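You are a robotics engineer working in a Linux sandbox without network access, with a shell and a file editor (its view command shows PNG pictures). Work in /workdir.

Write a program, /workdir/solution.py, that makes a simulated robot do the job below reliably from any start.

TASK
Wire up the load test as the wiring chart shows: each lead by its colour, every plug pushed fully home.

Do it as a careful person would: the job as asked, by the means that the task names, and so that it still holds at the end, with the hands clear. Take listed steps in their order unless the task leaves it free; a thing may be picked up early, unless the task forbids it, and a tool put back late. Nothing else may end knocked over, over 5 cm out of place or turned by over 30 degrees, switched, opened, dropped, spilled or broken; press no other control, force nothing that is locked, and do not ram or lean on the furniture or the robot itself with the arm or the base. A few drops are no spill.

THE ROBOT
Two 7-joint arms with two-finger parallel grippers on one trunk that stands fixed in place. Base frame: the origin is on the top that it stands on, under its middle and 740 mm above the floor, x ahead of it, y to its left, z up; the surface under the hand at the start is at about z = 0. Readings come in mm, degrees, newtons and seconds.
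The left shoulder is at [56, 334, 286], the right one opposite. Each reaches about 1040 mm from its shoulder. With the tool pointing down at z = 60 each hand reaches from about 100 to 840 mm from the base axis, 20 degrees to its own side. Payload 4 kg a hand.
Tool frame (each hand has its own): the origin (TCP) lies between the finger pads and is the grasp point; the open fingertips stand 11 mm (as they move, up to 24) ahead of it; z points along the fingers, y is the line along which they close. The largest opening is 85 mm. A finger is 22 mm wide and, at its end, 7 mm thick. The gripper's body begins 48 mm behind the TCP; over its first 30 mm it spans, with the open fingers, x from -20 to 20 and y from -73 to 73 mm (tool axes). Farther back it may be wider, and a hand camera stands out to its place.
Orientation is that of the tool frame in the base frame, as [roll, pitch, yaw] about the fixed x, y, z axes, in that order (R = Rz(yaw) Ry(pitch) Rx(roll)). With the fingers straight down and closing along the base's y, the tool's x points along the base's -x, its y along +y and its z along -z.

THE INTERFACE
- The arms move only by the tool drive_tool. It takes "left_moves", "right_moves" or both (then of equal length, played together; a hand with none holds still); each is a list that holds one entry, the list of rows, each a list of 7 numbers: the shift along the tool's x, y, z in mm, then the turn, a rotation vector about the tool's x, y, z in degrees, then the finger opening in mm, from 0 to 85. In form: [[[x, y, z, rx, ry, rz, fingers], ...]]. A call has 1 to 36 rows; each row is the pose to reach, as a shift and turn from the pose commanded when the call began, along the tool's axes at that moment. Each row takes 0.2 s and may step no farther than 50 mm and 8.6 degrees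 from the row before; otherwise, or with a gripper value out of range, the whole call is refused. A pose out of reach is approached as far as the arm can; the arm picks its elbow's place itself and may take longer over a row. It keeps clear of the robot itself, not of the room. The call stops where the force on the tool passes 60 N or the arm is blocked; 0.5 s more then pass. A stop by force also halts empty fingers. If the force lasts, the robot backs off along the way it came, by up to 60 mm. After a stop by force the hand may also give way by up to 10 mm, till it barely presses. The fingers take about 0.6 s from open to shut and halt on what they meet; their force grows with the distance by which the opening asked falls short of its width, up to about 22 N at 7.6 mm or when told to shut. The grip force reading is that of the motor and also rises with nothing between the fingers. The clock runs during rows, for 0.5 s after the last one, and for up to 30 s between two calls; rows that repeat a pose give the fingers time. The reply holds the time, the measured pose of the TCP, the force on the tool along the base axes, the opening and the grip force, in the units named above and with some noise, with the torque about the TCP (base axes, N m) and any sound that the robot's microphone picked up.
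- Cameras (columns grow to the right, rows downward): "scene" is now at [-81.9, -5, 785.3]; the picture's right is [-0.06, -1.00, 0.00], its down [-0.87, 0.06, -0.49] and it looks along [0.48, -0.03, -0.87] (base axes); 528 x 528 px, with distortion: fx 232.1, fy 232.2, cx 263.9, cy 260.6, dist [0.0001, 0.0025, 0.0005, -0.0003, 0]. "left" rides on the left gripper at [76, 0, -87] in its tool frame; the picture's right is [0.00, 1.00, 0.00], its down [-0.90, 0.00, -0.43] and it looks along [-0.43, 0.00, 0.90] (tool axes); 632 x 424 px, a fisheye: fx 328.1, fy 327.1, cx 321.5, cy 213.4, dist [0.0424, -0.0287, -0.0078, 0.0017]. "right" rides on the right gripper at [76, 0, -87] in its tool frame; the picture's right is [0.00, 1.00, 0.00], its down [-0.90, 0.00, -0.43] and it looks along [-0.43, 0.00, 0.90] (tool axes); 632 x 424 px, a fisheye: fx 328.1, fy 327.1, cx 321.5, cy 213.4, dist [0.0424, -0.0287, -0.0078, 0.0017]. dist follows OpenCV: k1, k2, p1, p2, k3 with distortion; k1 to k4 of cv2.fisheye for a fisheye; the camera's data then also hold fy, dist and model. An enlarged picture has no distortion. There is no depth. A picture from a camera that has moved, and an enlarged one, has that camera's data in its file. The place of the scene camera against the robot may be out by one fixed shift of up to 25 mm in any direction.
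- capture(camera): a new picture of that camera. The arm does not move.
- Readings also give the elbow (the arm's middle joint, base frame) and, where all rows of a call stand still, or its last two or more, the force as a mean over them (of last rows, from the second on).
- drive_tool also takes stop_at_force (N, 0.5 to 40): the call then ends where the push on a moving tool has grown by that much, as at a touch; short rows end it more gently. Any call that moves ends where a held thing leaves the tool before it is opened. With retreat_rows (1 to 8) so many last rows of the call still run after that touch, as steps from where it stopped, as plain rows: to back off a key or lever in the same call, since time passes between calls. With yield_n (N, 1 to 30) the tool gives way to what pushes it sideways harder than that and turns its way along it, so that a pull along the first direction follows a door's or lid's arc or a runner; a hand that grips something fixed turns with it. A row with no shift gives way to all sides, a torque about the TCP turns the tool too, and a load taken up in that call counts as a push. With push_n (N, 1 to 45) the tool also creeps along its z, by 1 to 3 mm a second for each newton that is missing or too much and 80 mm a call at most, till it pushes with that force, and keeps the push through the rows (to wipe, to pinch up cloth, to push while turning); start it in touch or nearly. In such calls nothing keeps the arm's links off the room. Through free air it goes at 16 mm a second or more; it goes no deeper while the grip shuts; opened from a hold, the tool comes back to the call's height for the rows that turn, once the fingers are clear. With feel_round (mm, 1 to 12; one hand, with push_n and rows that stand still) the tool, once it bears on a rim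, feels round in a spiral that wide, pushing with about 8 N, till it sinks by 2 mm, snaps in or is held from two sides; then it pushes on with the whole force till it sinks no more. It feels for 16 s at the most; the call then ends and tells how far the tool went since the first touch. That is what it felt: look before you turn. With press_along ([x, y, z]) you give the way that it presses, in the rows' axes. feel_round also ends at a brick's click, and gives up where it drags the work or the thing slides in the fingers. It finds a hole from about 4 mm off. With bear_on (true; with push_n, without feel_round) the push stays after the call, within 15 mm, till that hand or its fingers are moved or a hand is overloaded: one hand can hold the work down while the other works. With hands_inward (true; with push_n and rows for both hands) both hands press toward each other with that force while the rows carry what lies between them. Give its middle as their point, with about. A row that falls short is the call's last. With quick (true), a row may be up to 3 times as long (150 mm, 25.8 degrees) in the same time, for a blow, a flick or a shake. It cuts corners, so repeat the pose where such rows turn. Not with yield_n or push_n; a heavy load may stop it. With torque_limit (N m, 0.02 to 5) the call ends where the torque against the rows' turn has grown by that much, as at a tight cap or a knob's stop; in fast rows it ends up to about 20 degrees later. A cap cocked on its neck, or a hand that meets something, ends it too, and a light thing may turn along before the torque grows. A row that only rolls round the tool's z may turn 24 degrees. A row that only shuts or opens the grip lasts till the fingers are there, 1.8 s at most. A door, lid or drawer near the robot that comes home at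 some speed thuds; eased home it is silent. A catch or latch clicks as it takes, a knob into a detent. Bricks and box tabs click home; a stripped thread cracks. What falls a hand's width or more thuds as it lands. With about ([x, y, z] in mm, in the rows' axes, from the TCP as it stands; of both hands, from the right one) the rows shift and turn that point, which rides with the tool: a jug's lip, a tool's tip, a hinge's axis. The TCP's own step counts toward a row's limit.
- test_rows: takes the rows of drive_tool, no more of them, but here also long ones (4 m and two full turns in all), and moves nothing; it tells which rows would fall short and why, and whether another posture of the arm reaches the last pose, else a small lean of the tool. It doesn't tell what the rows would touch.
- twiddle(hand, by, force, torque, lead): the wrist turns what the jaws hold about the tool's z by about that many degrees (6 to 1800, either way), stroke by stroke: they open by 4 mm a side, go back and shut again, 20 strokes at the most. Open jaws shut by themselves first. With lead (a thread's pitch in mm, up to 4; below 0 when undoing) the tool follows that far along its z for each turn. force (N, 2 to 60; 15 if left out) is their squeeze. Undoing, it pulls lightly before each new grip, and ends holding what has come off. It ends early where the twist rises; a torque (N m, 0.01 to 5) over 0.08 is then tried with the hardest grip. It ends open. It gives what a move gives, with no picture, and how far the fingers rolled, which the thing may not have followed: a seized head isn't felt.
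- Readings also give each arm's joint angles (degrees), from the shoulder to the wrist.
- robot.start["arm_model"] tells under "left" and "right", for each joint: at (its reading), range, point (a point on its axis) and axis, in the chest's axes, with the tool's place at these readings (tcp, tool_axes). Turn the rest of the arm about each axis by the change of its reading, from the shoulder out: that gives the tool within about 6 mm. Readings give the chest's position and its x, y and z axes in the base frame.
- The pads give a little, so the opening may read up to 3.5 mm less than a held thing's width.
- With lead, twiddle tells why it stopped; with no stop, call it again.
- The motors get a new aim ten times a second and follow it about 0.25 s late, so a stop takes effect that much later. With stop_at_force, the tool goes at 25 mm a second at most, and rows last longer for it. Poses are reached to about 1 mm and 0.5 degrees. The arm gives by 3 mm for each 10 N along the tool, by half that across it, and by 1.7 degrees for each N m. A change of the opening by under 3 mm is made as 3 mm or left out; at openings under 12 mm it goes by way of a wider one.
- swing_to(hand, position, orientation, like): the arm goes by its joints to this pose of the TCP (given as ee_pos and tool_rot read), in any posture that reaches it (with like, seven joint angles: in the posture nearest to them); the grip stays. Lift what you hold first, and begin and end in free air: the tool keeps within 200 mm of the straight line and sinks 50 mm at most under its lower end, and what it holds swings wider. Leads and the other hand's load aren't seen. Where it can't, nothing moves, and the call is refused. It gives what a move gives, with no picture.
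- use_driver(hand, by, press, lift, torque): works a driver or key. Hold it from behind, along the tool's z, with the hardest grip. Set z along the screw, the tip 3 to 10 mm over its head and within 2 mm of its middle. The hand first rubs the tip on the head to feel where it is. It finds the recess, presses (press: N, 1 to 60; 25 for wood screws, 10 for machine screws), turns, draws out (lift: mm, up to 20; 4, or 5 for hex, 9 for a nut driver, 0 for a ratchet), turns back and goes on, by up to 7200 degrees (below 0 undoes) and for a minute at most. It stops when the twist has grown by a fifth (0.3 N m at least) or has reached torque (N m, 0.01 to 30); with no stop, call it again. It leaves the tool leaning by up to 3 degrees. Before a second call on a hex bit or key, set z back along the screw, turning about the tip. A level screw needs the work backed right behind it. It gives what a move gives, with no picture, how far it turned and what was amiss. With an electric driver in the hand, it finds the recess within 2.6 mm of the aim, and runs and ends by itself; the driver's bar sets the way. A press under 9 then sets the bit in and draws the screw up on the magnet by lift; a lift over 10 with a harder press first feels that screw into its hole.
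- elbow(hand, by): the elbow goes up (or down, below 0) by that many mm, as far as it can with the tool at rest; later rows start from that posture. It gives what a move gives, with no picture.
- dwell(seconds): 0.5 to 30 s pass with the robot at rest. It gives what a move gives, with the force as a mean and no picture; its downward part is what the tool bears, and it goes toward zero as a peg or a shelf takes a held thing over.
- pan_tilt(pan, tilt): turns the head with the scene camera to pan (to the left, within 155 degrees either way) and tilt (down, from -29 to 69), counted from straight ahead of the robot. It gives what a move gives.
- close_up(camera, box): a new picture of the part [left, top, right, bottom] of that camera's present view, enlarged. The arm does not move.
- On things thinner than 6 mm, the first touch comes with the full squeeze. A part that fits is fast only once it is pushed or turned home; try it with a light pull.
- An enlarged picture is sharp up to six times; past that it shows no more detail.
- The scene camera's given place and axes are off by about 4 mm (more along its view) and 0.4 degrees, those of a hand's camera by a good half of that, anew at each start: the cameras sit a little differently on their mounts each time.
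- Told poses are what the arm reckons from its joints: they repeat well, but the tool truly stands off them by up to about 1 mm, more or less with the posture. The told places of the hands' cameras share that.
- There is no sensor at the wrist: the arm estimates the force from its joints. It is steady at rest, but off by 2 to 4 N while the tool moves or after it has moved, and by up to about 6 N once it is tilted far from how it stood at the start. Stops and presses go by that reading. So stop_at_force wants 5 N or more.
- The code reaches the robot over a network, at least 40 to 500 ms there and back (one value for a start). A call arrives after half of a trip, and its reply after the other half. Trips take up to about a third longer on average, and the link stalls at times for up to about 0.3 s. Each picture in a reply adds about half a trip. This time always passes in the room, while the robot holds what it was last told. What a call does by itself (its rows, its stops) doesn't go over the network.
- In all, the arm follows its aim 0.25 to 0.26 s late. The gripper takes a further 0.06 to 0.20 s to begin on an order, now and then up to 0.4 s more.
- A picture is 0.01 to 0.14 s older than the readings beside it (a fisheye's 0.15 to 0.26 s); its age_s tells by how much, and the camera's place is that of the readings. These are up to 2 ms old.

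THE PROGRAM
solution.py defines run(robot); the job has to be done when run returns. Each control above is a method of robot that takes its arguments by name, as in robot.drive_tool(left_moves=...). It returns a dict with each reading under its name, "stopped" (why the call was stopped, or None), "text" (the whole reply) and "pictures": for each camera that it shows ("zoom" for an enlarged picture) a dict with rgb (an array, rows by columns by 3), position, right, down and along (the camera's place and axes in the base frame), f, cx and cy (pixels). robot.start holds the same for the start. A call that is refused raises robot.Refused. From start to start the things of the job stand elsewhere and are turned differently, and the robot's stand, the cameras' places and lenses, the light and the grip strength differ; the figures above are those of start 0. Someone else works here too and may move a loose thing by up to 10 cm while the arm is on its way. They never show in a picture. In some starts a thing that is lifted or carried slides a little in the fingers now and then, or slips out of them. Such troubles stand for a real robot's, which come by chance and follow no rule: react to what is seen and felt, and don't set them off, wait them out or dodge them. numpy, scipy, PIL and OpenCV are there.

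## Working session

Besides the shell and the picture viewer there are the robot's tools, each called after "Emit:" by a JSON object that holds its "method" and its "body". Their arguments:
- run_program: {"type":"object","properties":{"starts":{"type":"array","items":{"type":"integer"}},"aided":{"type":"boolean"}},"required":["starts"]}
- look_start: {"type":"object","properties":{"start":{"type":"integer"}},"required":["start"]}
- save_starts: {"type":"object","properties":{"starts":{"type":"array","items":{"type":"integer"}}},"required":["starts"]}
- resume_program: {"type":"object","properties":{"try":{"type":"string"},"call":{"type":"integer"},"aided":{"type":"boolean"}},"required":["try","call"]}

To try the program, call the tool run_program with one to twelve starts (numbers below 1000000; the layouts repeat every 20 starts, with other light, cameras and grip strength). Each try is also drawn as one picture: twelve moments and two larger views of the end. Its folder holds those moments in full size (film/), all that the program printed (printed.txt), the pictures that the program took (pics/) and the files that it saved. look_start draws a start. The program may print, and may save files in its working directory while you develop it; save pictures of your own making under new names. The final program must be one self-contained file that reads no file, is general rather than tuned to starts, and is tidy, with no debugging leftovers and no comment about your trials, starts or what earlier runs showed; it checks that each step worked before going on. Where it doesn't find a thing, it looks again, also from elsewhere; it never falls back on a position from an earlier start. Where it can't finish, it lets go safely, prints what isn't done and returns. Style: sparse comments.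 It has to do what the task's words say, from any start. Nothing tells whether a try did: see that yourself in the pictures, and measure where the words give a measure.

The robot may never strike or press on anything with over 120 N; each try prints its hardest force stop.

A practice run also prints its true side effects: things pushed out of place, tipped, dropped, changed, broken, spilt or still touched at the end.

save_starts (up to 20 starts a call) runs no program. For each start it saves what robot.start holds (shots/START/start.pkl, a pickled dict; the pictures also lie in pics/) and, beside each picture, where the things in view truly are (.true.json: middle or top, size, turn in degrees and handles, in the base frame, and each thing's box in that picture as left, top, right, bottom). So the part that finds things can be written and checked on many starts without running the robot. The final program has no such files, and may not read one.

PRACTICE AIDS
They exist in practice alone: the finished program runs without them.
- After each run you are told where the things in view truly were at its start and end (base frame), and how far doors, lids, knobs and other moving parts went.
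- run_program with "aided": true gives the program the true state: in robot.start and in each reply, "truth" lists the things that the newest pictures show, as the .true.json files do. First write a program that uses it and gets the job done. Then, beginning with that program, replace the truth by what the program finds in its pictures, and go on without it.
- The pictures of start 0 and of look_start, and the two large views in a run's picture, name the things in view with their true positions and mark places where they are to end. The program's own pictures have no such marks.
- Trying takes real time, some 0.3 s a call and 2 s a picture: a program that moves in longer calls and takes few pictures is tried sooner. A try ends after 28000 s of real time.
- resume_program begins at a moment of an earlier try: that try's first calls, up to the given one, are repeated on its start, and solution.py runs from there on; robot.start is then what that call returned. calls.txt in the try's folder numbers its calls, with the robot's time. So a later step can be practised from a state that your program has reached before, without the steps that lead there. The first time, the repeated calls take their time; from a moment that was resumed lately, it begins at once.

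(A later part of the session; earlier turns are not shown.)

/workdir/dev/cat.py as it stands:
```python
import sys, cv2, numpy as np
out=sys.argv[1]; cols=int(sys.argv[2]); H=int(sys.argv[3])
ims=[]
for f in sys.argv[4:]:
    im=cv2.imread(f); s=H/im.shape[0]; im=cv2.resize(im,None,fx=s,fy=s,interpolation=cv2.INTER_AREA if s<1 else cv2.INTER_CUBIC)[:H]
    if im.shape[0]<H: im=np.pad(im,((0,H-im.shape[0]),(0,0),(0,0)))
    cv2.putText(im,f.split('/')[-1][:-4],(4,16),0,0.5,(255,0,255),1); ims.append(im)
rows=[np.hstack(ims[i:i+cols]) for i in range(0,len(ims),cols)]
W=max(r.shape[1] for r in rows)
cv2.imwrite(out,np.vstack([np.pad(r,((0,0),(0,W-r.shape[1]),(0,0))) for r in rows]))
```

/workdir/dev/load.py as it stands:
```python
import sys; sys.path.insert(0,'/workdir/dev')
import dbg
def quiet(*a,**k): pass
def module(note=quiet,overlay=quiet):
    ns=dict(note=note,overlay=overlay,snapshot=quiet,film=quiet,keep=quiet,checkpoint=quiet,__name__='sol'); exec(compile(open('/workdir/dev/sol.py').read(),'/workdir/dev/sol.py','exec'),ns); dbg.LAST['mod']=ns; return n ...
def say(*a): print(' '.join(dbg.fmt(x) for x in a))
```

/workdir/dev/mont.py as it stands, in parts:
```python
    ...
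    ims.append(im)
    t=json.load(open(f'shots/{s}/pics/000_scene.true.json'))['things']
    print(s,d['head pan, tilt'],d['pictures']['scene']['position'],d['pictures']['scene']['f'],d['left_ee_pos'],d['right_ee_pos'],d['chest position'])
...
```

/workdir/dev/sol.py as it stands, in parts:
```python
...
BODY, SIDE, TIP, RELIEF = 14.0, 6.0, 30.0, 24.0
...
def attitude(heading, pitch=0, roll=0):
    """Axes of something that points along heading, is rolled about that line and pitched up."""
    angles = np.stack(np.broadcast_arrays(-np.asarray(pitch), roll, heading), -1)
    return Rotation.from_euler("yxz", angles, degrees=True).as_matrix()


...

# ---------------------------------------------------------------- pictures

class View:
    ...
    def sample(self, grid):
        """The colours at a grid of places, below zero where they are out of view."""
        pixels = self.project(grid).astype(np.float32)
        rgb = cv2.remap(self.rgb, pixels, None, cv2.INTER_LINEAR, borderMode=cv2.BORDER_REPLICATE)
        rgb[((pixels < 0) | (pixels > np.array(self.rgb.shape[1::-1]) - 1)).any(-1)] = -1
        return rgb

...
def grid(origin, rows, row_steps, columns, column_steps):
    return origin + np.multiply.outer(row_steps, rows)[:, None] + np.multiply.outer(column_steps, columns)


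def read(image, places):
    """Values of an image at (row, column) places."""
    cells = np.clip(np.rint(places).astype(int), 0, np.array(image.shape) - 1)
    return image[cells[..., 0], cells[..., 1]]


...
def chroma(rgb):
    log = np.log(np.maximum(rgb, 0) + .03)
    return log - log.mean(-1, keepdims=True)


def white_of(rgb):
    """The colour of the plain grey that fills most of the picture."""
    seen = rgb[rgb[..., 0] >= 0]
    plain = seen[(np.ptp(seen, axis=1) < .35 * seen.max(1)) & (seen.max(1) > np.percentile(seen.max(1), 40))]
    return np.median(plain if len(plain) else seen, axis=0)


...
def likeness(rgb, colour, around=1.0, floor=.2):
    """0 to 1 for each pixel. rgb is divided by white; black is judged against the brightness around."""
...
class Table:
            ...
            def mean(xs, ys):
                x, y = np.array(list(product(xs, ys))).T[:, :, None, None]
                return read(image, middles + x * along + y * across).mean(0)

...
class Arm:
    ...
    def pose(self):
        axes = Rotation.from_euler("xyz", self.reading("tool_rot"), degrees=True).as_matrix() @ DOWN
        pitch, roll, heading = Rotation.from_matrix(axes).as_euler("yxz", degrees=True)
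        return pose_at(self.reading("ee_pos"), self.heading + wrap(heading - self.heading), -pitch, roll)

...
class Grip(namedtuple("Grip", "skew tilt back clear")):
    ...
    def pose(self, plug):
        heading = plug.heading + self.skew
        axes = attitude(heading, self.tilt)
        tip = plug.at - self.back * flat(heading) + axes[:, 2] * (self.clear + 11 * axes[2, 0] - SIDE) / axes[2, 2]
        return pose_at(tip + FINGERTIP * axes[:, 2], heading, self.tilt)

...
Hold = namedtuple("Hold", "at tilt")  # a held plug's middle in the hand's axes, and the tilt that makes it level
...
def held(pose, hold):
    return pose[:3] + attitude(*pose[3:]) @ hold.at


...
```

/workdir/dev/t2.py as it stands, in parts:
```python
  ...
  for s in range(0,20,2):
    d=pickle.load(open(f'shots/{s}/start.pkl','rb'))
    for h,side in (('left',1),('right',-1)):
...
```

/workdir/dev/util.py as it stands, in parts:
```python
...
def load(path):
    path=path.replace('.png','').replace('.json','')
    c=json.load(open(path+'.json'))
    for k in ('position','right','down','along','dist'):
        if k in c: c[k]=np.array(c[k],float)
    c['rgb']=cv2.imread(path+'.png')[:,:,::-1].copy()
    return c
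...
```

```bash
cd /workdir; R=runs/015_start; grep -l "hardest press" runs/*/moves.txt; for f in $(grep -l "hardest press" runs/015*/moves.txt); do n=$(grep -n -m1 "hardest press" $f | cut -d: -f1); sed -n "$((n-3)),$((n+1))p" $f | cut -c1-230; done; grep "^1[12][0-9]" ${R}68/log.txt | grep -e PLAN -e SWEEP;  python dev/cat.py dev/v.png 3 400 ${R}60/o311.jpg ${R}67/o160.jpg ${R}67/o218.jpg ${R}67/o265.jpg ${R}68/o219.jpg ${R}68/o227.jpg
```

```text
runs/015_start68/moves.txt
031 69 drive r [224.3 -122.8 26.4] F[-0.30 1.6 1.3] g12.1 q[ 50  34 -10 131  25  26   4] el[ 216 -150  632]  
033 72 drive r [224.5 -114.8 89.5] F[-0.80 1.2 -2.3] g12.1 q[ 45  25 -16 127  18  39  10] el[ 188 -206  666]  
034 90 drive r [261.2 -130.6 520.4] F[-1.4 -0.30 -2.5] g12.1 q[ 57 -24   0  93  11  80 119] el[ -28 -477  669] {'stop_at_force': 12} 
035 94 drive r [239.7 -105.1 319.0] F[-0.80 0.30 -0.50] g12.1 q[ 61  -5   2 110   7  71 119] el[  43 -370  704]  ['the right upper arm leant on something, up to 54 N', 'hardest press of base, trunk or arm so far: 52 N']
036 99 drive r [248.7 77.6 53.5] F[-1.5 0.30 -0.60] g12.1 q[ 67  37  -1 107   9  33 104] el[164 -94 619]  ['hardest press of base, trunk or arm so far: 52 N']
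114 SWEEP right green [266.5 167.0 26.3 0.00 30.0 0.00] 181.5
124 PLAN left (green [184.0 209.0 6.0] 84.0 0.94) (0 24 2.5 0.50) 8 0 [68.3 95.6 0.00]
```

View /workdir/dev/v.png

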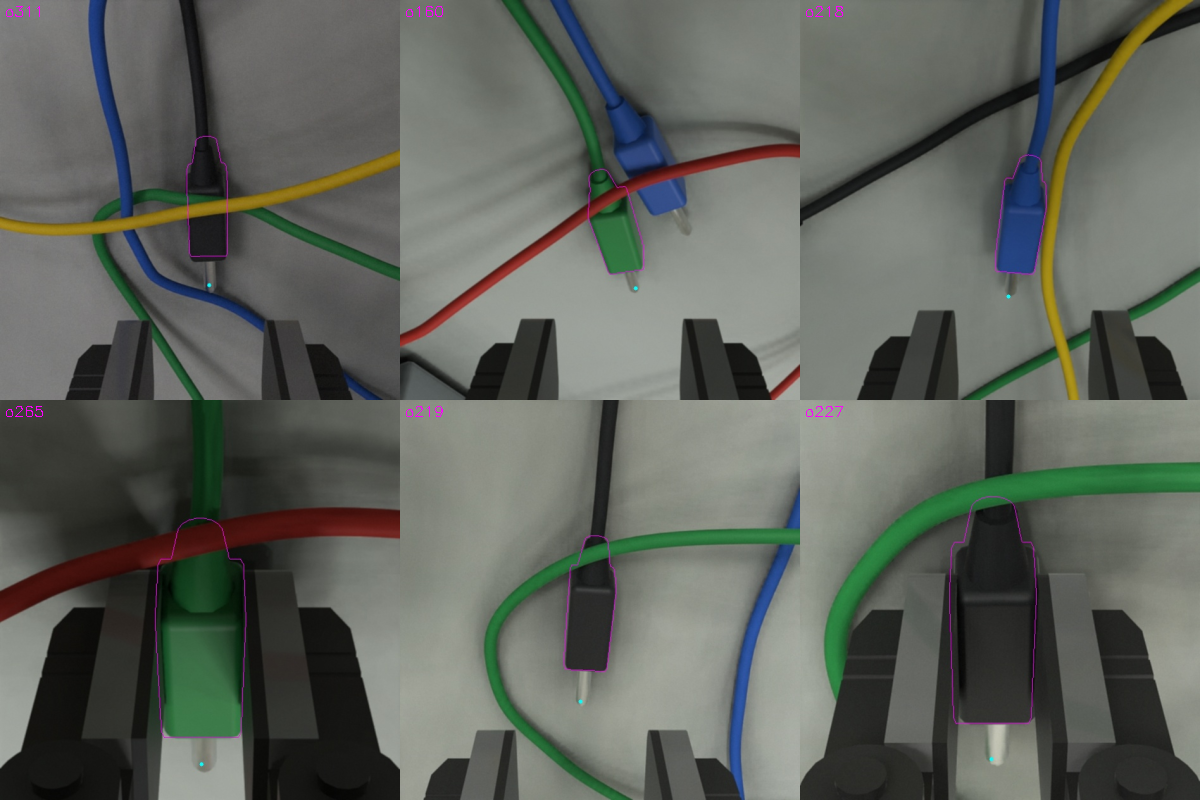

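```bash
cd /workdir; R=runs/015_start; ls ${R}68 | grep -v -e pkl -e jpg; ls ${R}68/film; python dev/cat.py dev/v.png 2 480 $(ls ${R}68/film/* | sed -n '2p;3p'); grep -h "stop_at_force': 12" runs/015*/moves.txt | awk '{print $4,$5,$6,$7,$0}' | sed 's/\[/[ /g' | grep -v stopped | sed 's/.*q\[/q[/' | cut -c1-60 | sort | uniq | head -40
```

```text
calls.txt
film
film.png
log.txt
moves.txt
pics
printed.txt
sol_used.py
solution.py
00_0s.png
01_31s.png
02_63s.png
03_107s.png
04_140s.png
05_203s.png
06_244s.png
07_302s.png
08_384s.png
09_485s.png
10_607s.png
11_738s.png
q[  30 -22 -14  91   0  77 129] el[ -77 418 674] {'stop_at_f
q[  35  -1 -40  77  20  78 100] el[  54 343 706] {'stop_at_f
q[  37 -22 -10  91   3  78 126] el[  -62 -432  675] {'stop_a
q[  37 -22 -10  92   3  78 126] el[ -65 432 674] {'stop_at_f
q[  40  10 -49  68  33  84  89] el[  119 -289  700] {'stop_a
q[  44 -21  -8  91   6  79 122] el[  -48 -443  675] {'stop_a
q[  47  -1 -27  77  20  78 100] el[   54 -346  706] {'stop_a
q[  48   0 -27  76  20  79  99] el[   60 -337  706] {'stop_a
q[  49   6 -35  71  27  81  93] el[  92 302 705] {'stop_at_f
q[  50   6 -33  70  27  81  94] el[  93 300 704] {'stop_at_f
q[  51  -1 -24  77  20  78  99] el[   56 -344  706] {'stop_a
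q[  52 -18  -8  90  11  78 114] el[  -16 -438  686] {'stop_a
q[  54  -1 -21  77  20  79 100] el[   57 -342  705] {'stop_a
q[  55   6 -27  70  26  81  94] el[   88 -300  705] {'stop_a
q[  56 -18  -6  90  13  78 113] el[   -7 -442  686] {'stop_a
q[  57 -21  -2  92  12  79 116] el[ -16 460 678] {'stop_at_f
q[  57 -24   0  93  11  80 119] el[  -28 -477  669] {'stop_a
q[  58 -14  -7  87  14  78 109] el[  10 421 693] {'stop_at_f
q[  58 -18  -4  90  13  79 112] el[   -3 -444  686] {'stop_a
q[  58 -21  -1  92  12  80 116] el[ -15 466 676] {'stop_at_f
q[  60  -2 -14  78  20  79 100] el[   55 -349  705] {'stop_a
q[  63  -2 -12  78  20  78 100] el[  57 347 706] {'stop_at_f
q[  64  -3 -10  79  20  78 100] el[   55 -353  706] {'stop_a
q[  65   0 -12  76  21  80  98] el[  62 336 706] {'stop_at_f
q[  66  -2  -8  78  20  79 100] el[   56 -352  706] {'stop_a
q[  66  -3  -8  79  19  78 100] el[   54 -358  706] {'stop_a
q[  66 -11  -4  86  17  79 105] el[   30 -411  698] {'stop_a
q[  67  -2  -7  78  20  79 100] el[   57 -350  706] {'stop_a
q[  67 -22   2  92  16  80 112] el[    2 -478  675] {'stop_a
q[  68  16  -3  91  11  50 128] el[ 108 222 690] {'stop_at_f
q[  68 -14  -1  88  17  79 106] el[  25 431 693] {'stop_at_f
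q[ 68 -1 -8 77 21 79 98] el[   60 -345  705] {'stop_at_force
q[ 69 -1 -7 77 20 78 99] el[  60 344 705] {'stop_at_force': 
q[ 69 -2 -7 78 20 79 99] el[   58 -351  705] {'stop_at_force
q[ 73 -1 -3 77 21 79 99] el[   61 -344  706] {'stop_at_force
q[ 75  6 -4 69 23 80 96] el[  77 285 704] {'stop_at_force': 
q[ 81  5  2 70 21 79 97] el[  72 291 705] {'stop_at_force': 
```

View /workdir/dev/v.png

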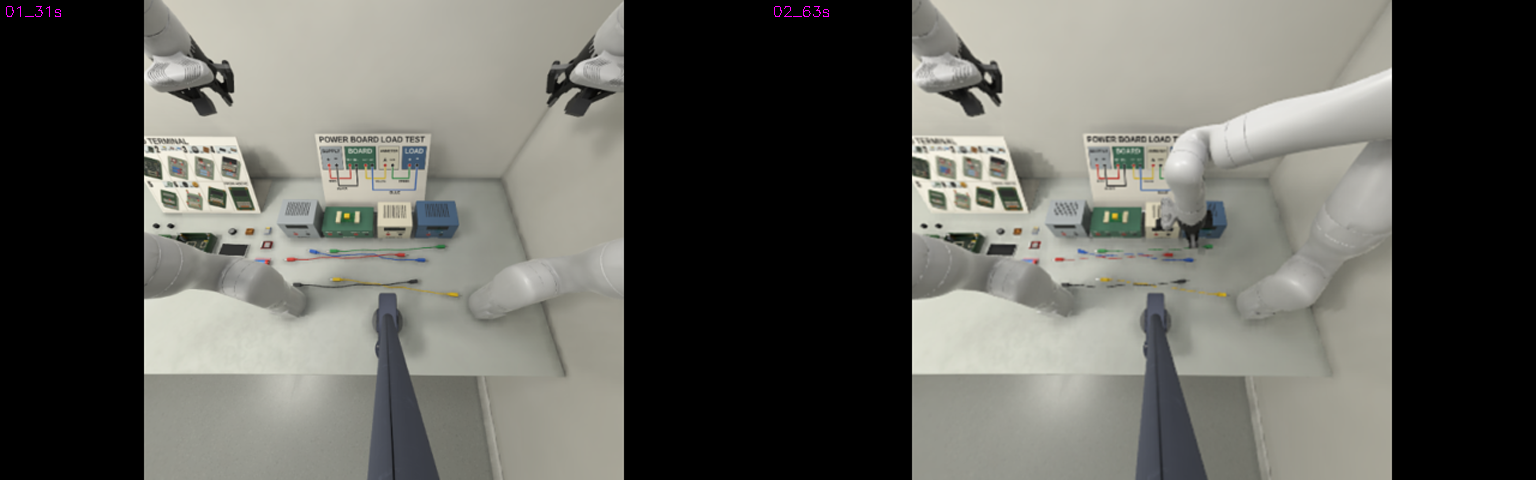

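```bash
cd /workdir; ls shots; ls shots/0 shots/0/pics; python dev/cat.py dev/v.png 5 300 $(for i in $(seq 0 19); do ls shots/$i/pics/*scene.png; done)
```

```text
0
1
10
11
12
13
14
15
16
17
18
19
2
3
4
5
6
7
8
9
shots/0:
pics
start.pkl

shots/0/pics:
000_left.json
000_left.png
000_left.true.json
000_right.json
000_right.png
000_right.true.json
000_scene.json
000_scene.png
000_scene.true.json
```

View /workdir/dev/v.png

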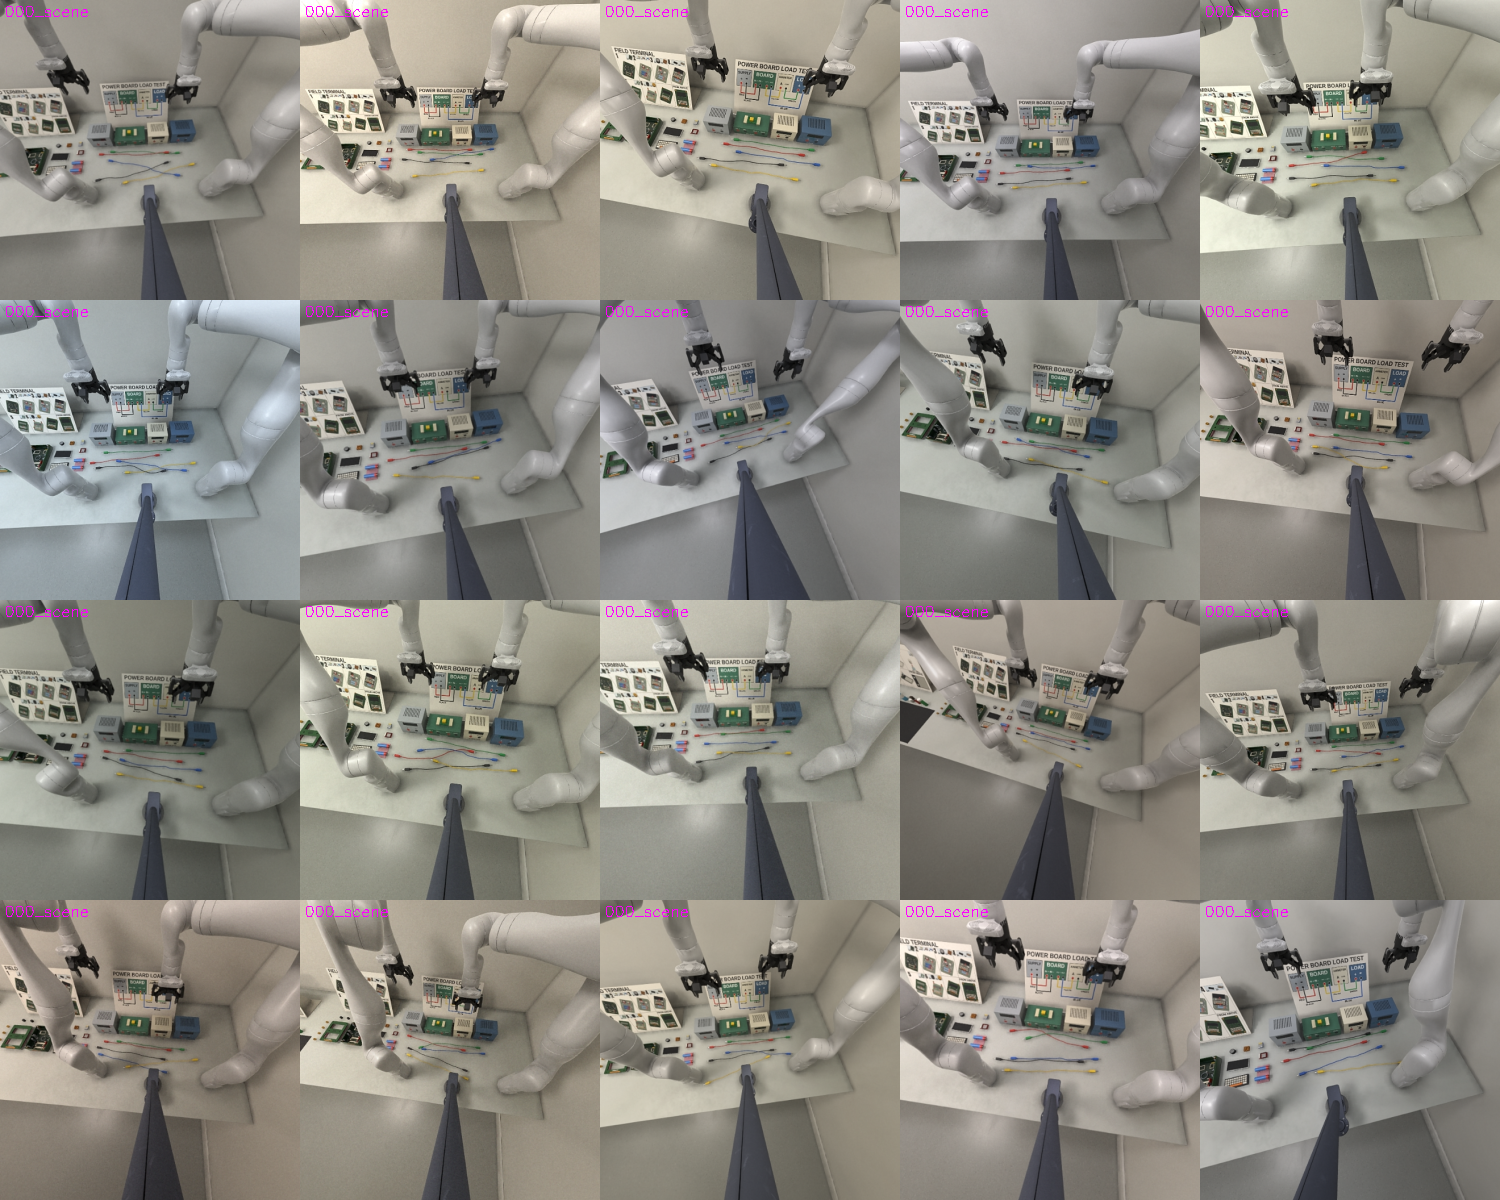

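```bash
cd /workdir; cat > dev/t9.py <<'E'
import sys,pickle; sys.path.insert(0,'dev')
from load import *
import json
globals().update({k:v for k,v in module(say).items() if not k.startswith('__')})
ims=[]
for s in range(20):
    p=pickle.load(open(f'shots/{s}/start.pkl','rb'))['pictures']['scene']; v=View(p)
    g=grid(np.array([700.,-400,0]),-X,np.arange(0,1000,3.),-Y,np.arange(0,450,3.))
    im=np.uint8(np.clip(v.sample(g)*1.3,0,255)).copy()
    for y in (500,600,700): cv2.line(im,((y-400)//3,0),((y-400)//3,12),(255,0,0),1); cv2.line(im,((y-400)//3,150),((y-400)//3,160),(255,0,0),1)
    T=json.load(open(f'shots/{s}/pics/000_scene.true.json')); T=T['things'] if isinstance(T,dict) else T
    a=[t for t in T if 'ammeter' in t['name']][0]
    cv2.putText(im,f"{s} {a['centre'][1]:.0f}",(2,30),0,.5,(255,255,0),1); ims.append(im[:,:,::-1])
cv2.imwrite('dev/v.png',np.vstack([np.hstack(ims[:10]),np.hstack(ims[10:])]))
E
python dev/t9.py; grep -n "^03[345]" -A0 runs/015_start68/calls.txt | cut -c1-200; sed -n 33,36p runs/015_start68/calls.txt | cut -c1-200
```

```text
33 71.8 s drive_tool
34 89.9 s drive_tool
35 94.3 s drive_tool
36 98.7 s drive_toolTraceback (most recent call last):
  File "/workdir/dev/t9.py", line 12, in <module>
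    a=[t for t in T if 'ammeter' in t['name']][0]
      ~~~~~~~~~~~~~~~~~~~~~~~~~~~~~~~~~~~~~~~~^^^
IndexError: list index out of range
```

View /workdir/dev/v.png

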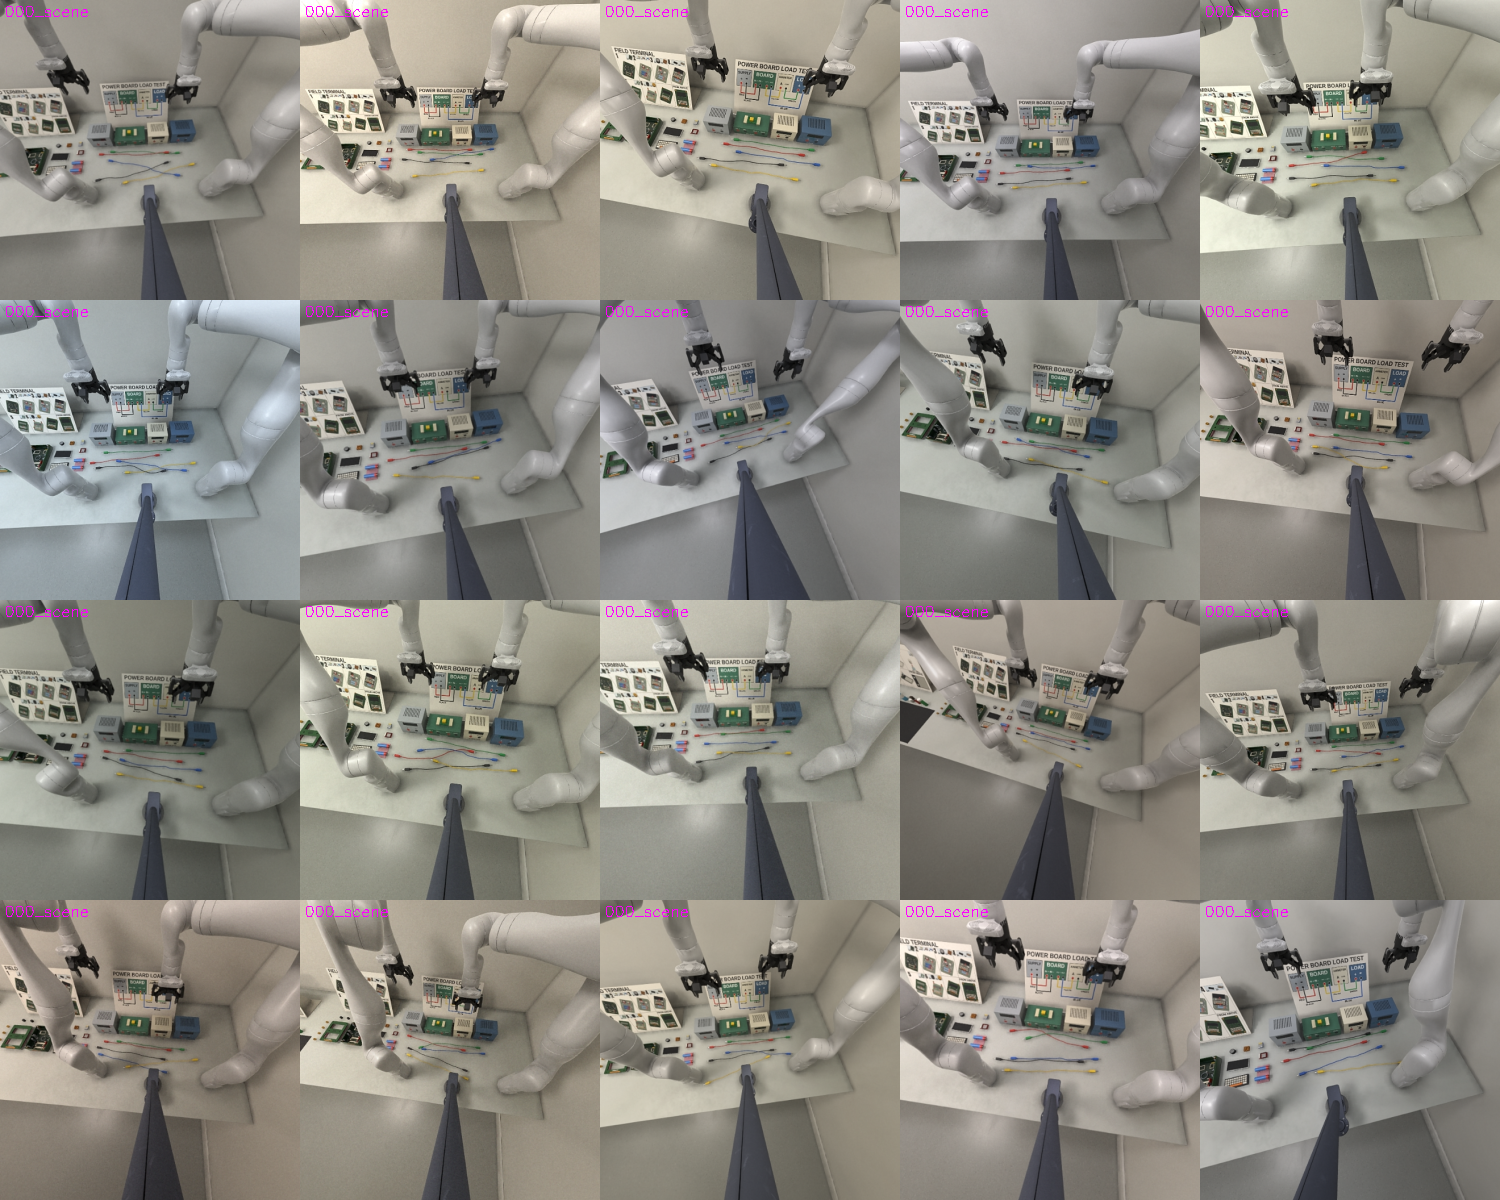

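```bash
cd /workdir; sed -i "s/a=\[t for t in T if 'ammeter' in t\['name'\]\]\[0\]/a=([t for t in T if 'supply' in t['name']]+[dict(centre=[0,0])])[0]/" dev/t9.py; python dev/t9.py && python -c "
import cv2;im=cv2.imread('dev/v.png');cv2.imwrite('dev/v.png',cv2.resize(im,None,fx=.8,fy=.8,interpolation=cv2.INTER_AREA))"
```

```text
(no output)
```

View /workdir/dev/v.png

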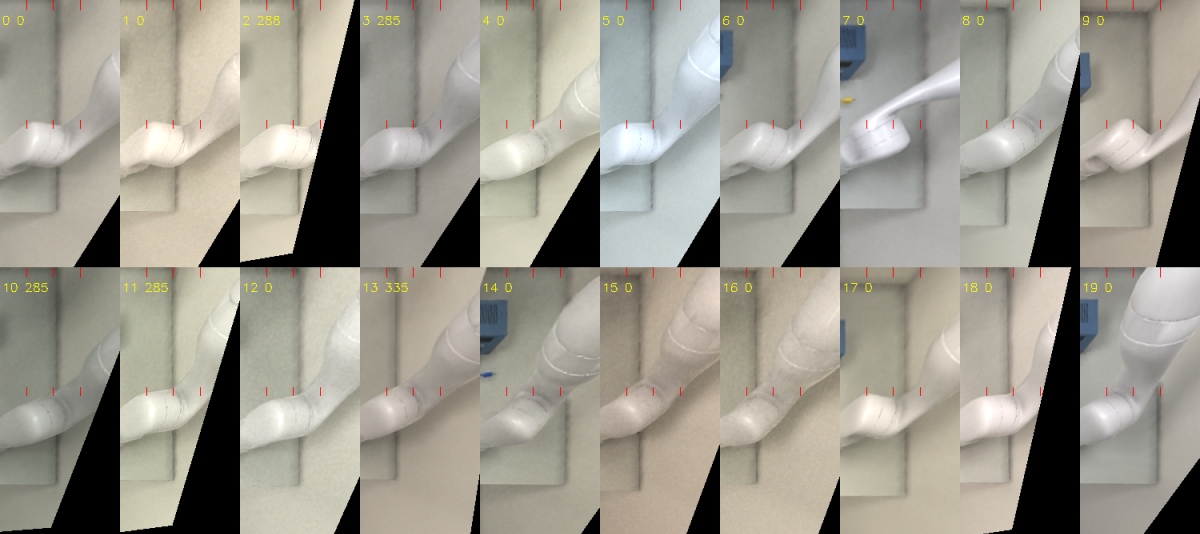

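```bash
cd /workdir; R=runs/015_start62; grep sockets $R/log.txt | cut -c1-200; awk '$1>=140 && $1<=190' $R/log.txt | grep -v -e check -e plugs -e plans | cut -c1-110;  awk '$1>=168 && $1<=186' $R/moves.txt | sed 's/q\[[^]]*\] el\[[^]]*\]//' | cut -c1-110; python - <<'E'
import pickle,glob,numpy as np
for f in sorted(glob.glob('runs/015_start62/k*.pkl')):
    n=int(f[-7:-4])
    if n in range(40,60) or n in range(140,195) or n>600:
        d=pickle.load(open(f,'rb'))
        print(n,[{k:v for k,v in t.items() if k in('centre','turn','yaw','turned')} for t in d['truth'] if 'supply' in t['name'] and 'lead' not in t['name']])
print([t for t in d['truth'] if 'supply' in t['name']])
E
```

```text
022 sockets [4.0 -10.6 -16.6] 4 [346.0 310.4 346.3 262.4 366.7 174.5 366.7 132.4 366.7 72.3 366.7 30.2 368.2 -52.9 368.2 -101.1 368.0 -211.0 368.0 -259.1]
037 sockets [5.2 -10.4 -14.5] 5 [359.1 314.2 357.9 266.5 366.7 174.4 366.7 132.3 366.7 71.9 366.4 30.1 368.1 -53.4 367.9 -101.0 367.9 -211.2 367.9 -258.8]
140 lying [2.6] 0.89
140    err [-1.4 0.42 0.00] pitch 0 1
143 hold [0.93 0.57 2.2] 0.55
143    err [-0.95 -0.62 -0.55] pitch 8 5
145 ring 0 [0.03 1.00 0.00] 1.1
148 touch 0 6.6 [-20.6 0.36 -0.66]
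149 pushed 24 False -0.77
150 pushed 32 True -6.1
155 PLAN right (black [216.8 -89.0 6.0] -84.0 0.90) (0 11 2.5 0.50) 1 0 [72.1 101.5 0.00]
158 closely [-2.7 0.22 0.00] -1.7 0.97 at [214.3 -91.8 6.0]
158    err [-1.7 -0.78 0.00] pitch 0 0
161 gripped [-0.19 1.1 -0.26 0.03 0.10 -0.20] 12.1
162 lying [0.01] 0.80
162    err [0.13 -0.81 0.00] pitch 0 0
167 hold [-0.10 -0.78 2.6] 0.84
167    err [0.21 -0.37 -0.95] pitch 8 5
169 ring 1 [0.12 4.5 2.2] 0.98
172 touch 1 11.7 [-25.6 1.5 0.34]
173 pushed 24 False 11.8
174 pushed 32 False 11.2
175 pushed 40 False 2.7
178 hold [-0.53 -0.72 -10.4] 0.95
178    err [2.2 -0.35 -2.4] pitch 2 4
180 ring 1 [0.01 0.25 5.5] 0.61
183 touch 1 3.2 [-17.2 0.53 -0.45]
184 pushed 24 False 3.3
185 pushed 32 False 3.6
186 pushed 40 False 2.9
189 hold [-0.73 -0.47 -5.8] 0.87
189    err [2.3 -1.1 -3.7] pitch 8 7
168 461 drive r [293.8 268.2 57.8] F[0.80 -0.80 0.20] g12.1   
170 464 drive r [308.6 271.9 58.7] F[1.6 -0.50 0.50] g12.1   
171 466 drive r [311.1 272.3 59.0] F[0.40 -0.30 1.2] g12.1   
172 469 drive r [324.2 272.7 59.0] F[-0.70 -0.10 2.1] g12.1  {'stop_at_force': 11} ["stopped in row 14 (right 
173 473 drive r [324.2 273.5 59.8] F[0.00 0.30 0.80] g12.1  {'stop_at_force': 24} ["stopped in row 13 (right h
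174 477 drive r [325.3 273.9 60.7] F[-0.10 -0.10 1.3] g12.1  {'stop_at_force': 32} ["stopped in row 16 (right 
175 483 drive r [335.5 275.8 56.4] F[-0.80 0.00 0.30] g12.1  {'stop_at_force': 40} ['stops so far: 1', 'stoppe
176 485 drive r [309.2 276.2 56.7] F[1.6 0.70 1.9] g12.1   ['stops so far: 1']
177 487 drive r [287.6 268.8 53.5] F[2.0 0.70 0.80] g12.1   ['stops so far: 1']
179 490 drive r [293.2 267.4 58.5] F[1.0 -0.20 -1.0] g12.1   ['stops so far: 1']
181 492 drive r [313.5 268.1 63.4] F[0.80 -0.50 0.00] g12.1   ['stops so far: 1']
182 493 drive r [315.7 268.0 63.3] F[0.40 1.6 0.90] g12.1   ['stops so far: 1']
183 497 drive r [337.0 267.4 63.2] F[-0.70 0.10 1.2] g12.1  {'stop_at_force': 11} ['stops so far: 1', "stopped
184 501 drive r [337.5 268.8 63.7] F[-1.8 0.30 1.4] g12.1  {'stop_at_force': 24} ['stops so far: 1', "stopped 
185 505 drive r [338.2 270.0 64.0] F[-0.20 -0.20 -0.30] g12.1  {'stop_at_force': 32} ['stops so far: 1', "stop
186 511 drive r [341.6 275.9 62.6] F[-1.3 -0.20 1.4] g12.1  {'stop_at_force': 40} ['stops so far: 2', 'stopped
56 []
140 []
143 []
162 []
167 [{'centre': [419.0, 291.0, 58.0], 'yaw': -94.0}]
178 [{'centre': [424.0, 290.0, 58.0], 'yaw': -90.0}]
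189 [{'centre': [424.0, 290.0, 58.0], 'yaw': -90.0}]
616 []
621 [{'centre': [424.0, 290.0, 58.0], 'yaw': -90.0}]
633 [{'centre': [424.0, 290.0, 58.0], 'yaw': -90.0}]
[{'name': 'bench supply', 'centre': [424.0, 290.0, 58.0], 'size': [135.0, 110.0, 115.0], 'yaw': -90.0, 'tilt': 0, 'foot_top_z': [0.0, 115.0]}]
```

```bash
cd /workdir; cat > dev/t10.py <<'E'
import sys,glob,pickle; sys.path.insert(0,'dev')
from load import *
globals().update({k:v for k,v in module(quiet).items() if not k.startswith('__')})
def slid(view, at, axes, k=1):
    step=.25
    span=np.arange(-14,22,step)
    rgb=view.sample(grid(at+axes@(BODY-.4,0,SIDE-.4),axes[:,0],span,axes[:,1],np.r_[-4.5:-2.4:.5,2.5:4.6:.5]))
    rgb=rgb/white_of(view.rgb[:len(view.rgb)//3])
    pale=np.log(np.maximum(rgb.min(-1),0)+.05)-k*np.linalg.norm(chroma(rgb),axis=-1)
    n=10
    rise=np.convolve(pale.mean(1),np.r_[np.linspace(.3,1,n),-np.linspace(1,.3,n)]/(.65*n),'valid')
    return span[n-1+rise.argmax()]+step/2,rise.max(),np.max(np.where(abs(np.arange(len(rise))-rise.argmax())>14,rise,0))
if __name__=='__main__':
  E=[]
  for f in sorted(glob.glob('runs/*/k*.pkl')):
    d=pickle.load(open(f,'rb'))
    if not d.get('lying') or not d['truth']: continue
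    v=View(d['picture']); v.position=d['position']; pose=d['pose']; h=Hold(*d['hold'])
    A=attitude(*pose[3:])@attitude(0,-h.tilt); at=held(pose,h)
    P=[t for t in d['truth'] if 'plug' in t['name'] and d['colour'] in t['name']]
    if not P: continue
    t=min(P,key=lambda t:np.linalg.norm(t['centre']-at)); true=(t['centre']-at)@A[:,0]-3
    s,q,q2=slid(v,at,A); E.append((s-true,q,q2))
    if abs(s-true)>1.5 or q<.6 or q2>.5*q: say(f[9:],d['colour'],'true',true,'got',s,'q',q,q2,'z',t['centre'][2],t['tilt'])
  E=np.array(E); say(len(E),np.median(E[:,0]),E[:,0].std(),np.percentile(E[:,1],[0,5,50]))
E
python dev/t10.py
```

```text
start60/k095.pkl red true -2.0 got 2.6 q 1.8 0.11 z 10.0 91
start60/k195.pkl black true 4.2 got 6.4 q 0.92 0.25 z 6.0 90
start61/k184.pkl blue true 1.5 got -0.38 q 0.36 0.16 z 6.0 90
start61/k205.pkl black true 1.5 got 3.4 q 0.54 0.31 z 7.0 90
start61/k274.pkl black true 11.9 got 18.9 q 0.19 0.16 z 6.0 91
start61/k279.pkl black true -1.7 got 9.6 q 0.63 0.31 z 6.0 90
start61/k302.pkl black true 2.9 got 5.4 q 1.1 0.15 z 6.0 90
start62/k227.pkl green true 3.0 got 1.4 q 1.5 0.20 z 7.0 86
start62/k254.pkl black true 4.1 got 3.9 q 1.1 0.68 z 8.0 82
start62/k259.pkl black true 0.95 got 17.9 q 1.6 1.1 z 8.0 80
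start62/k344.pkl black true 8.4 got 11.1 q 1.2 0.22 z 8.0 96
start62/k406.pkl black true 1.7 got 2.1 q 0.56 0.14 z 7.0 85
start62/k616.pkl black true 0.64 got 4.4 q 2.6 0.15 z 6.0 90
start66/k042.pkl red true -1.2 got 1.4 q 1.6 0.25 z 7.0 91
start66/k071.pkl red true 8.7 got 11.4 q 1.4 0.08 z 7.0 89
start66/k145.pkl black true -5.9 got 3.4 q 1.0 0.08 z 10.0 96
start66/k149.pkl black true -2.4 got 7.1 q 0.98 0.07 z 10.0 96
start66/k153.pkl black true 1.1 got 10.1 q 1.00 0.09 z 10.0 96
start66/k167.pkl black true -2.6 got 8.9 q 0.89 0.07 z 10.0 96
start66/k171.pkl black true 0.09 got 12.6 q 0.85 0.08 z 10.0 96
start67/k057.pkl red true -4.2 got 2.4 q 1.9 0.13 z 10.0 99
start67/k061.pkl red true -2.2 got 4.4 q 1.9 0.16 z 10.0 100
start67/k141.pkl yellow true -1.6 got 2.6 q 2.0 0.08 z 10.0 88
start67/k306.pkl green true -0.49 got 6.4 q 0.64 0.57 z 6.0 89
start67/k311.pkl green true -0.75 got 6.4 q 0.72 0.34 z 6.0 90
start68/k131.pkl green true 1.8 got 14.6 q 1.2 1.2 z 6.0 90
start68/k223.pkl black true 3.1 got 6.4 q 0.83 0.12 z 8.0 96
121 0.23 3.3 [0.19 0.64 1.2]
```

```bash
cd /workdir; R=runs/015_start; python dev/cat.py dev/v.png 5 260 ${R}61/o274.jpg ${R}61/o279.jpg ${R}62/o259.jpg ${R}67/o306.jpg ${R}68/o131.jpg ${R}61/o184.jpg ${R}62/o616.jpg ${R}61/o205.jpg ${R}60/o195.jpg ${R}66/o171.jpg
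```

```text
(no output)
```

View /workdir/dev/v.png

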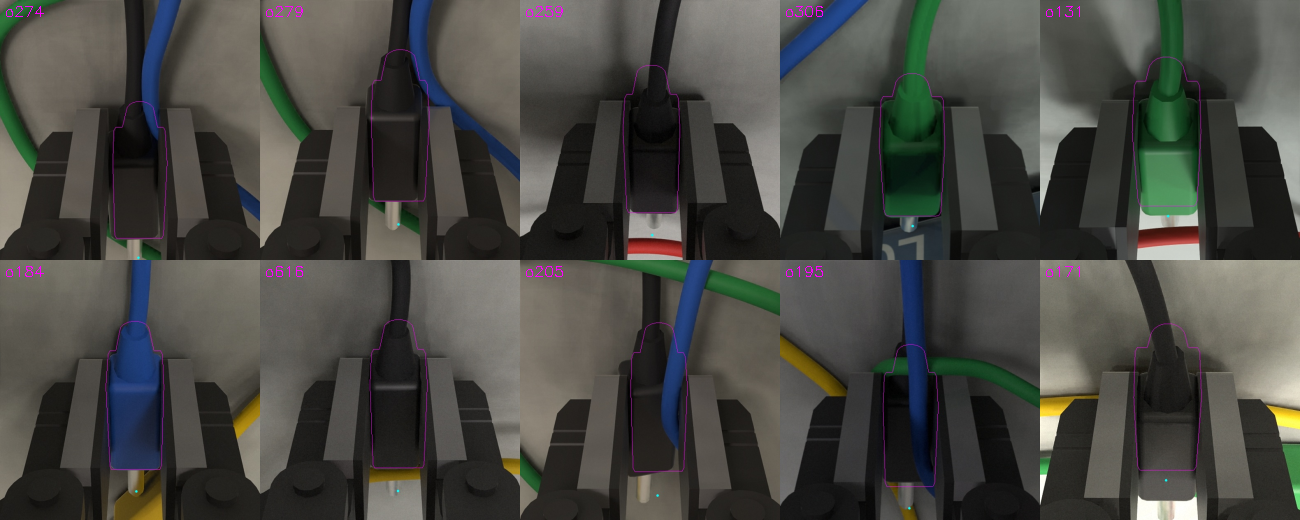

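```bash
cd /workdir; python - <<'E'
s=open('dev/t10.py').read()
a=s.index('def slid'); b=s.index("if __name__")
s=s[:a]+'''def slid(view, at, axes, colour):
    ahead=np.arange(-20,20,.25)
    rgb=view.sample(grid(at+axes@(BODY-.4,0,SIDE-.4),axes[:,0],ahead,axes[:,1],np.r_[-4.5:-2.4:.5,2.5:4.6:.5]))
    rgb=np.maximum(rgb,0)/white_of(view.rgb[:len(view.rgb)//3])
    own=likeness(rgb,colour,1.3,.1).mean(1)
    log=np.log(rgb+.04)
    def score(k):
        contrast=np.linalg.norm(log[k+1:k+6].mean(0)-log[k-5:k].mean(0),axis=-1).mean()
        return min(contrast,1)*own[k-24:k].mean()*(1-.7*own[k:k+8].mean())+.05*contrast
    ks=np.arange(24,len(ahead)-8); S=np.array([score(k) for k in ks]); k=ks[S.argmax()]
    top=view.sample(grid(at+axes@(ahead[k],0,SIDE),axes[:,0],np.arange(-14,12,.5),axes[:,1],np.arange(-6,6,.5)))/white_of(view.rgb[:len(view.rgb)//3])
    foreign=np.max([likeness(top,c) for c in TINTS if c!=colour],0).mean()
    return ahead[k],S.max(),np.max(np.where(abs(ks-k)>14,S,0)),foreign
'''+s[b:].replace('s,q,q2=slid(v,at,A)','s,q,q2,fo=slid(v,at,A,d["colour"])').replace("q<.6 or q2>.5*q","q<.4 or q2>.6*q or fo>.02").replace("'q',q,q2,","'q',q,q2,'foreign',fo,")
open('dev/t10.py','w').write(s)
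E
python dev/t10.py
```

```text
start60/k095.pkl red true -2.0 got 2.8 q 1.0 0.05 foreign 0.00 z 10.0 91
start60/k195.pkl black true 4.2 got 3.8 q 0.53 0.14 foreign 0.36 z 6.0 90
start61/k205.pkl black true 1.5 got 3.2 q 0.76 0.07 foreign 0.21 z 7.0 90
start61/k274.pkl black true 11.9 got 16.0 q 0.59 0.30 foreign 0.01 z 6.0 91
start61/k279.pkl black true -1.7 got -1.2 q 0.68 0.43 foreign 0.00 z 6.0 90
start61/k302.pkl black true 2.9 got 5.5 q 1.0 0.07 foreign 0.00 z 6.0 90
start62/k227.pkl green true 3.0 got 1.5 q 1.0 0.15 foreign 0.00 z 7.0 86
start62/k344.pkl black true 8.4 got 11.2 q 1.1 0.11 foreign 0.00 z 8.0 96
start66/k042.pkl red true -1.2 got 1.5 q 1.0 0.16 foreign 0.00 z 7.0 91
start66/k071.pkl red true 8.7 got 11.5 q 0.99 0.20 foreign 0.00 z 7.0 89
start66/k145.pkl black true -5.9 got 3.2 q 0.80 0.05 foreign 0.00 z 10.0 96
start66/k149.pkl black true -2.4 got 7.2 q 0.64 0.06 foreign 0.00 z 10.0 96
start66/k153.pkl black true 1.1 got 10.2 q 0.62 0.07 foreign 0.00 z 10.0 96
start66/k167.pkl black true -2.6 got 8.8 q 0.38 0.06 foreign 0.00 z 10.0 96
start66/k171.pkl black true 0.09 got 12.5 q 0.40 0.07 foreign 0.00 z 10.0 96
start67/k057.pkl red true -4.2 got 2.5 q 1.0 0.07 foreign 0.00 z 10.0 99
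start67/k061.pkl red true -2.2 got 4.5 q 1.1 0.08 foreign 0.00 z 10.0 100
start67/k141.pkl yellow true -1.6 got 3.0 q 1.0 0.06 foreign 0.00 z 10.0 88
start67/k306.pkl green true -0.49 got 2.0 q 1.00 0.38 foreign 0.00 z 6.0 89
start67/k311.pkl green true -0.75 got 1.0 q 1.1 0.25 foreign 0.00 z 6.0 90
start67/k378.pkl black true 7.4 got -2.2 q 0.70 0.11 foreign 0.10 z 7.0 91
start68/k131.pkl green true 1.8 got 0.25 q 1.0 0.26 foreign 0.00 z 6.0 90
start68/k223.pkl black true 3.1 got 6.5 q 1.0 0.06 foreign 0.00 z 8.0 96
121 0.35 2.6 [0.38 0.59 0.99]
```

```bash
cd /workdir; python - <<'E'
import sys,glob,pickle,re,json; sys.path.insert(0,'dev')
from load import *
globals().update({k:v for k,v in module(quiet).items() if not k.startswith('__')})
d=pickle.load(open('runs/015_start60/c025.pkl','rb')) if glob.glob('runs/015_start60/c025.pkl') else None
print(sorted(glob.glob('runs/015_start68/c*.pkl'))[:14]); print(sorted(glob.glob('runs/015_start60/c*.pkl'))[10:])
T=json.load(open('shots/3/pics/000_scene.true.json')); T=T['things'] if isinstance(T,dict) else T
for t in T:
    if t.get('size') and t['size'][0]>100 and abs(t['centre'][1])<400: print(t['name'],t['centre'],t['size'])
R=[]
for f in glob.glob('runs/015_start6[01678]/log.txt'):
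    for l in open(f):
        if ' ring ' in l: R.append([float(x) for x in re.findall(r'-?\d+\.?\d*',l)[2:]])
R=np.array(R); print(len(R),np.percentile(R,[0,5,50,95,100],axis=0))
print(sorted(glob.glob('runs/015_start60/pics/*'))[:40:2])
E
```

```text
['runs/015_start68/c023.pkl', 'runs/015_start68/c046.pkl', 'runs/015_start68/c067.pkl', 'runs/015_start68/c091.pkl', 'runs/015_start68/c112.pkl', 'runs/015_start68/c122.pkl', 'runs/015_start68/c146.pkl', 'runs/015_start68/c169.pkl', 'runs/015_start68/c193.pkl', 'runs/015_start68/c214.pkl', 'runs/015_start68/c234.pkl', 'runs/015_start68/c242.pkl', 'runs/015_start68/c250.pkl', 'runs/015_start68/c258.pkl']
['runs/015_start60/c225.pkl', 'runs/015_start60/c250.pkl', 'runs/015_start60/c272.pkl', 'runs/015_start60/c279.pkl', 'runs/015_start60/c289.pkl', 'runs/015_start60/c306.pkl', 'runs/015_start60/c316.pkl', 'runs/015_start60/c326.pkl', 'runs/015_start60/c336.pkl', 'runs/015_start60/c346.pkl', 'runs/015_start60/c358.pkl', 'runs/015_start60/c375.pkl', 'runs/015_start60/c385.pkl']
bench supply [423.0, 285.0, 58.0] [135.0, 110.0, 115.0]
45 [[-0.02  -6.7   -4.5    0.76 ]
 [-0.018 -1.94  -0.5    0.836]
 [ 0.     0.75   0.     1.1  ]
 [ 0.008  3.     1.2    1.3  ]
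 [ 0.06   3.2    1.8    1.4  ]]
['runs/015_start60/pics/000_left.json', 'runs/015_start60/pics/000_right.json', 'runs/015_start60/pics/000_scene.json', 'runs/015_start60/pics/005_zoom.json', 'runs/015_start60/pics/012_zoom.json', 'runs/015_start60/pics/015_scene.json', 'runs/015_start60/pics/018_zoom.json', 'runs/015_start60/pics/019_zoom.json', 'runs/015_start60/pics/022_zoom.json', 'runs/015_start60/pics/026_zoom.json', 'runs/015_start60/pics/028_zoom.json', 'runs/015_start60/pics/029_zoom.json', 'runs/015_start60/pics/031_zoom.json', 'runs/015_start60/pics/035_zoom.json', 'runs/015_start60/pics/040_zoom.json', 'runs/015_start60/pics/047_zoom.json', 'runs/015_start60/pics/049_zoom.json', 'runs/015_start60/pics/061_zoom.json', 'runs/015_start60/pics/062_zoom.json', 'runs/015_start60/pics/071_zoom.json']
```

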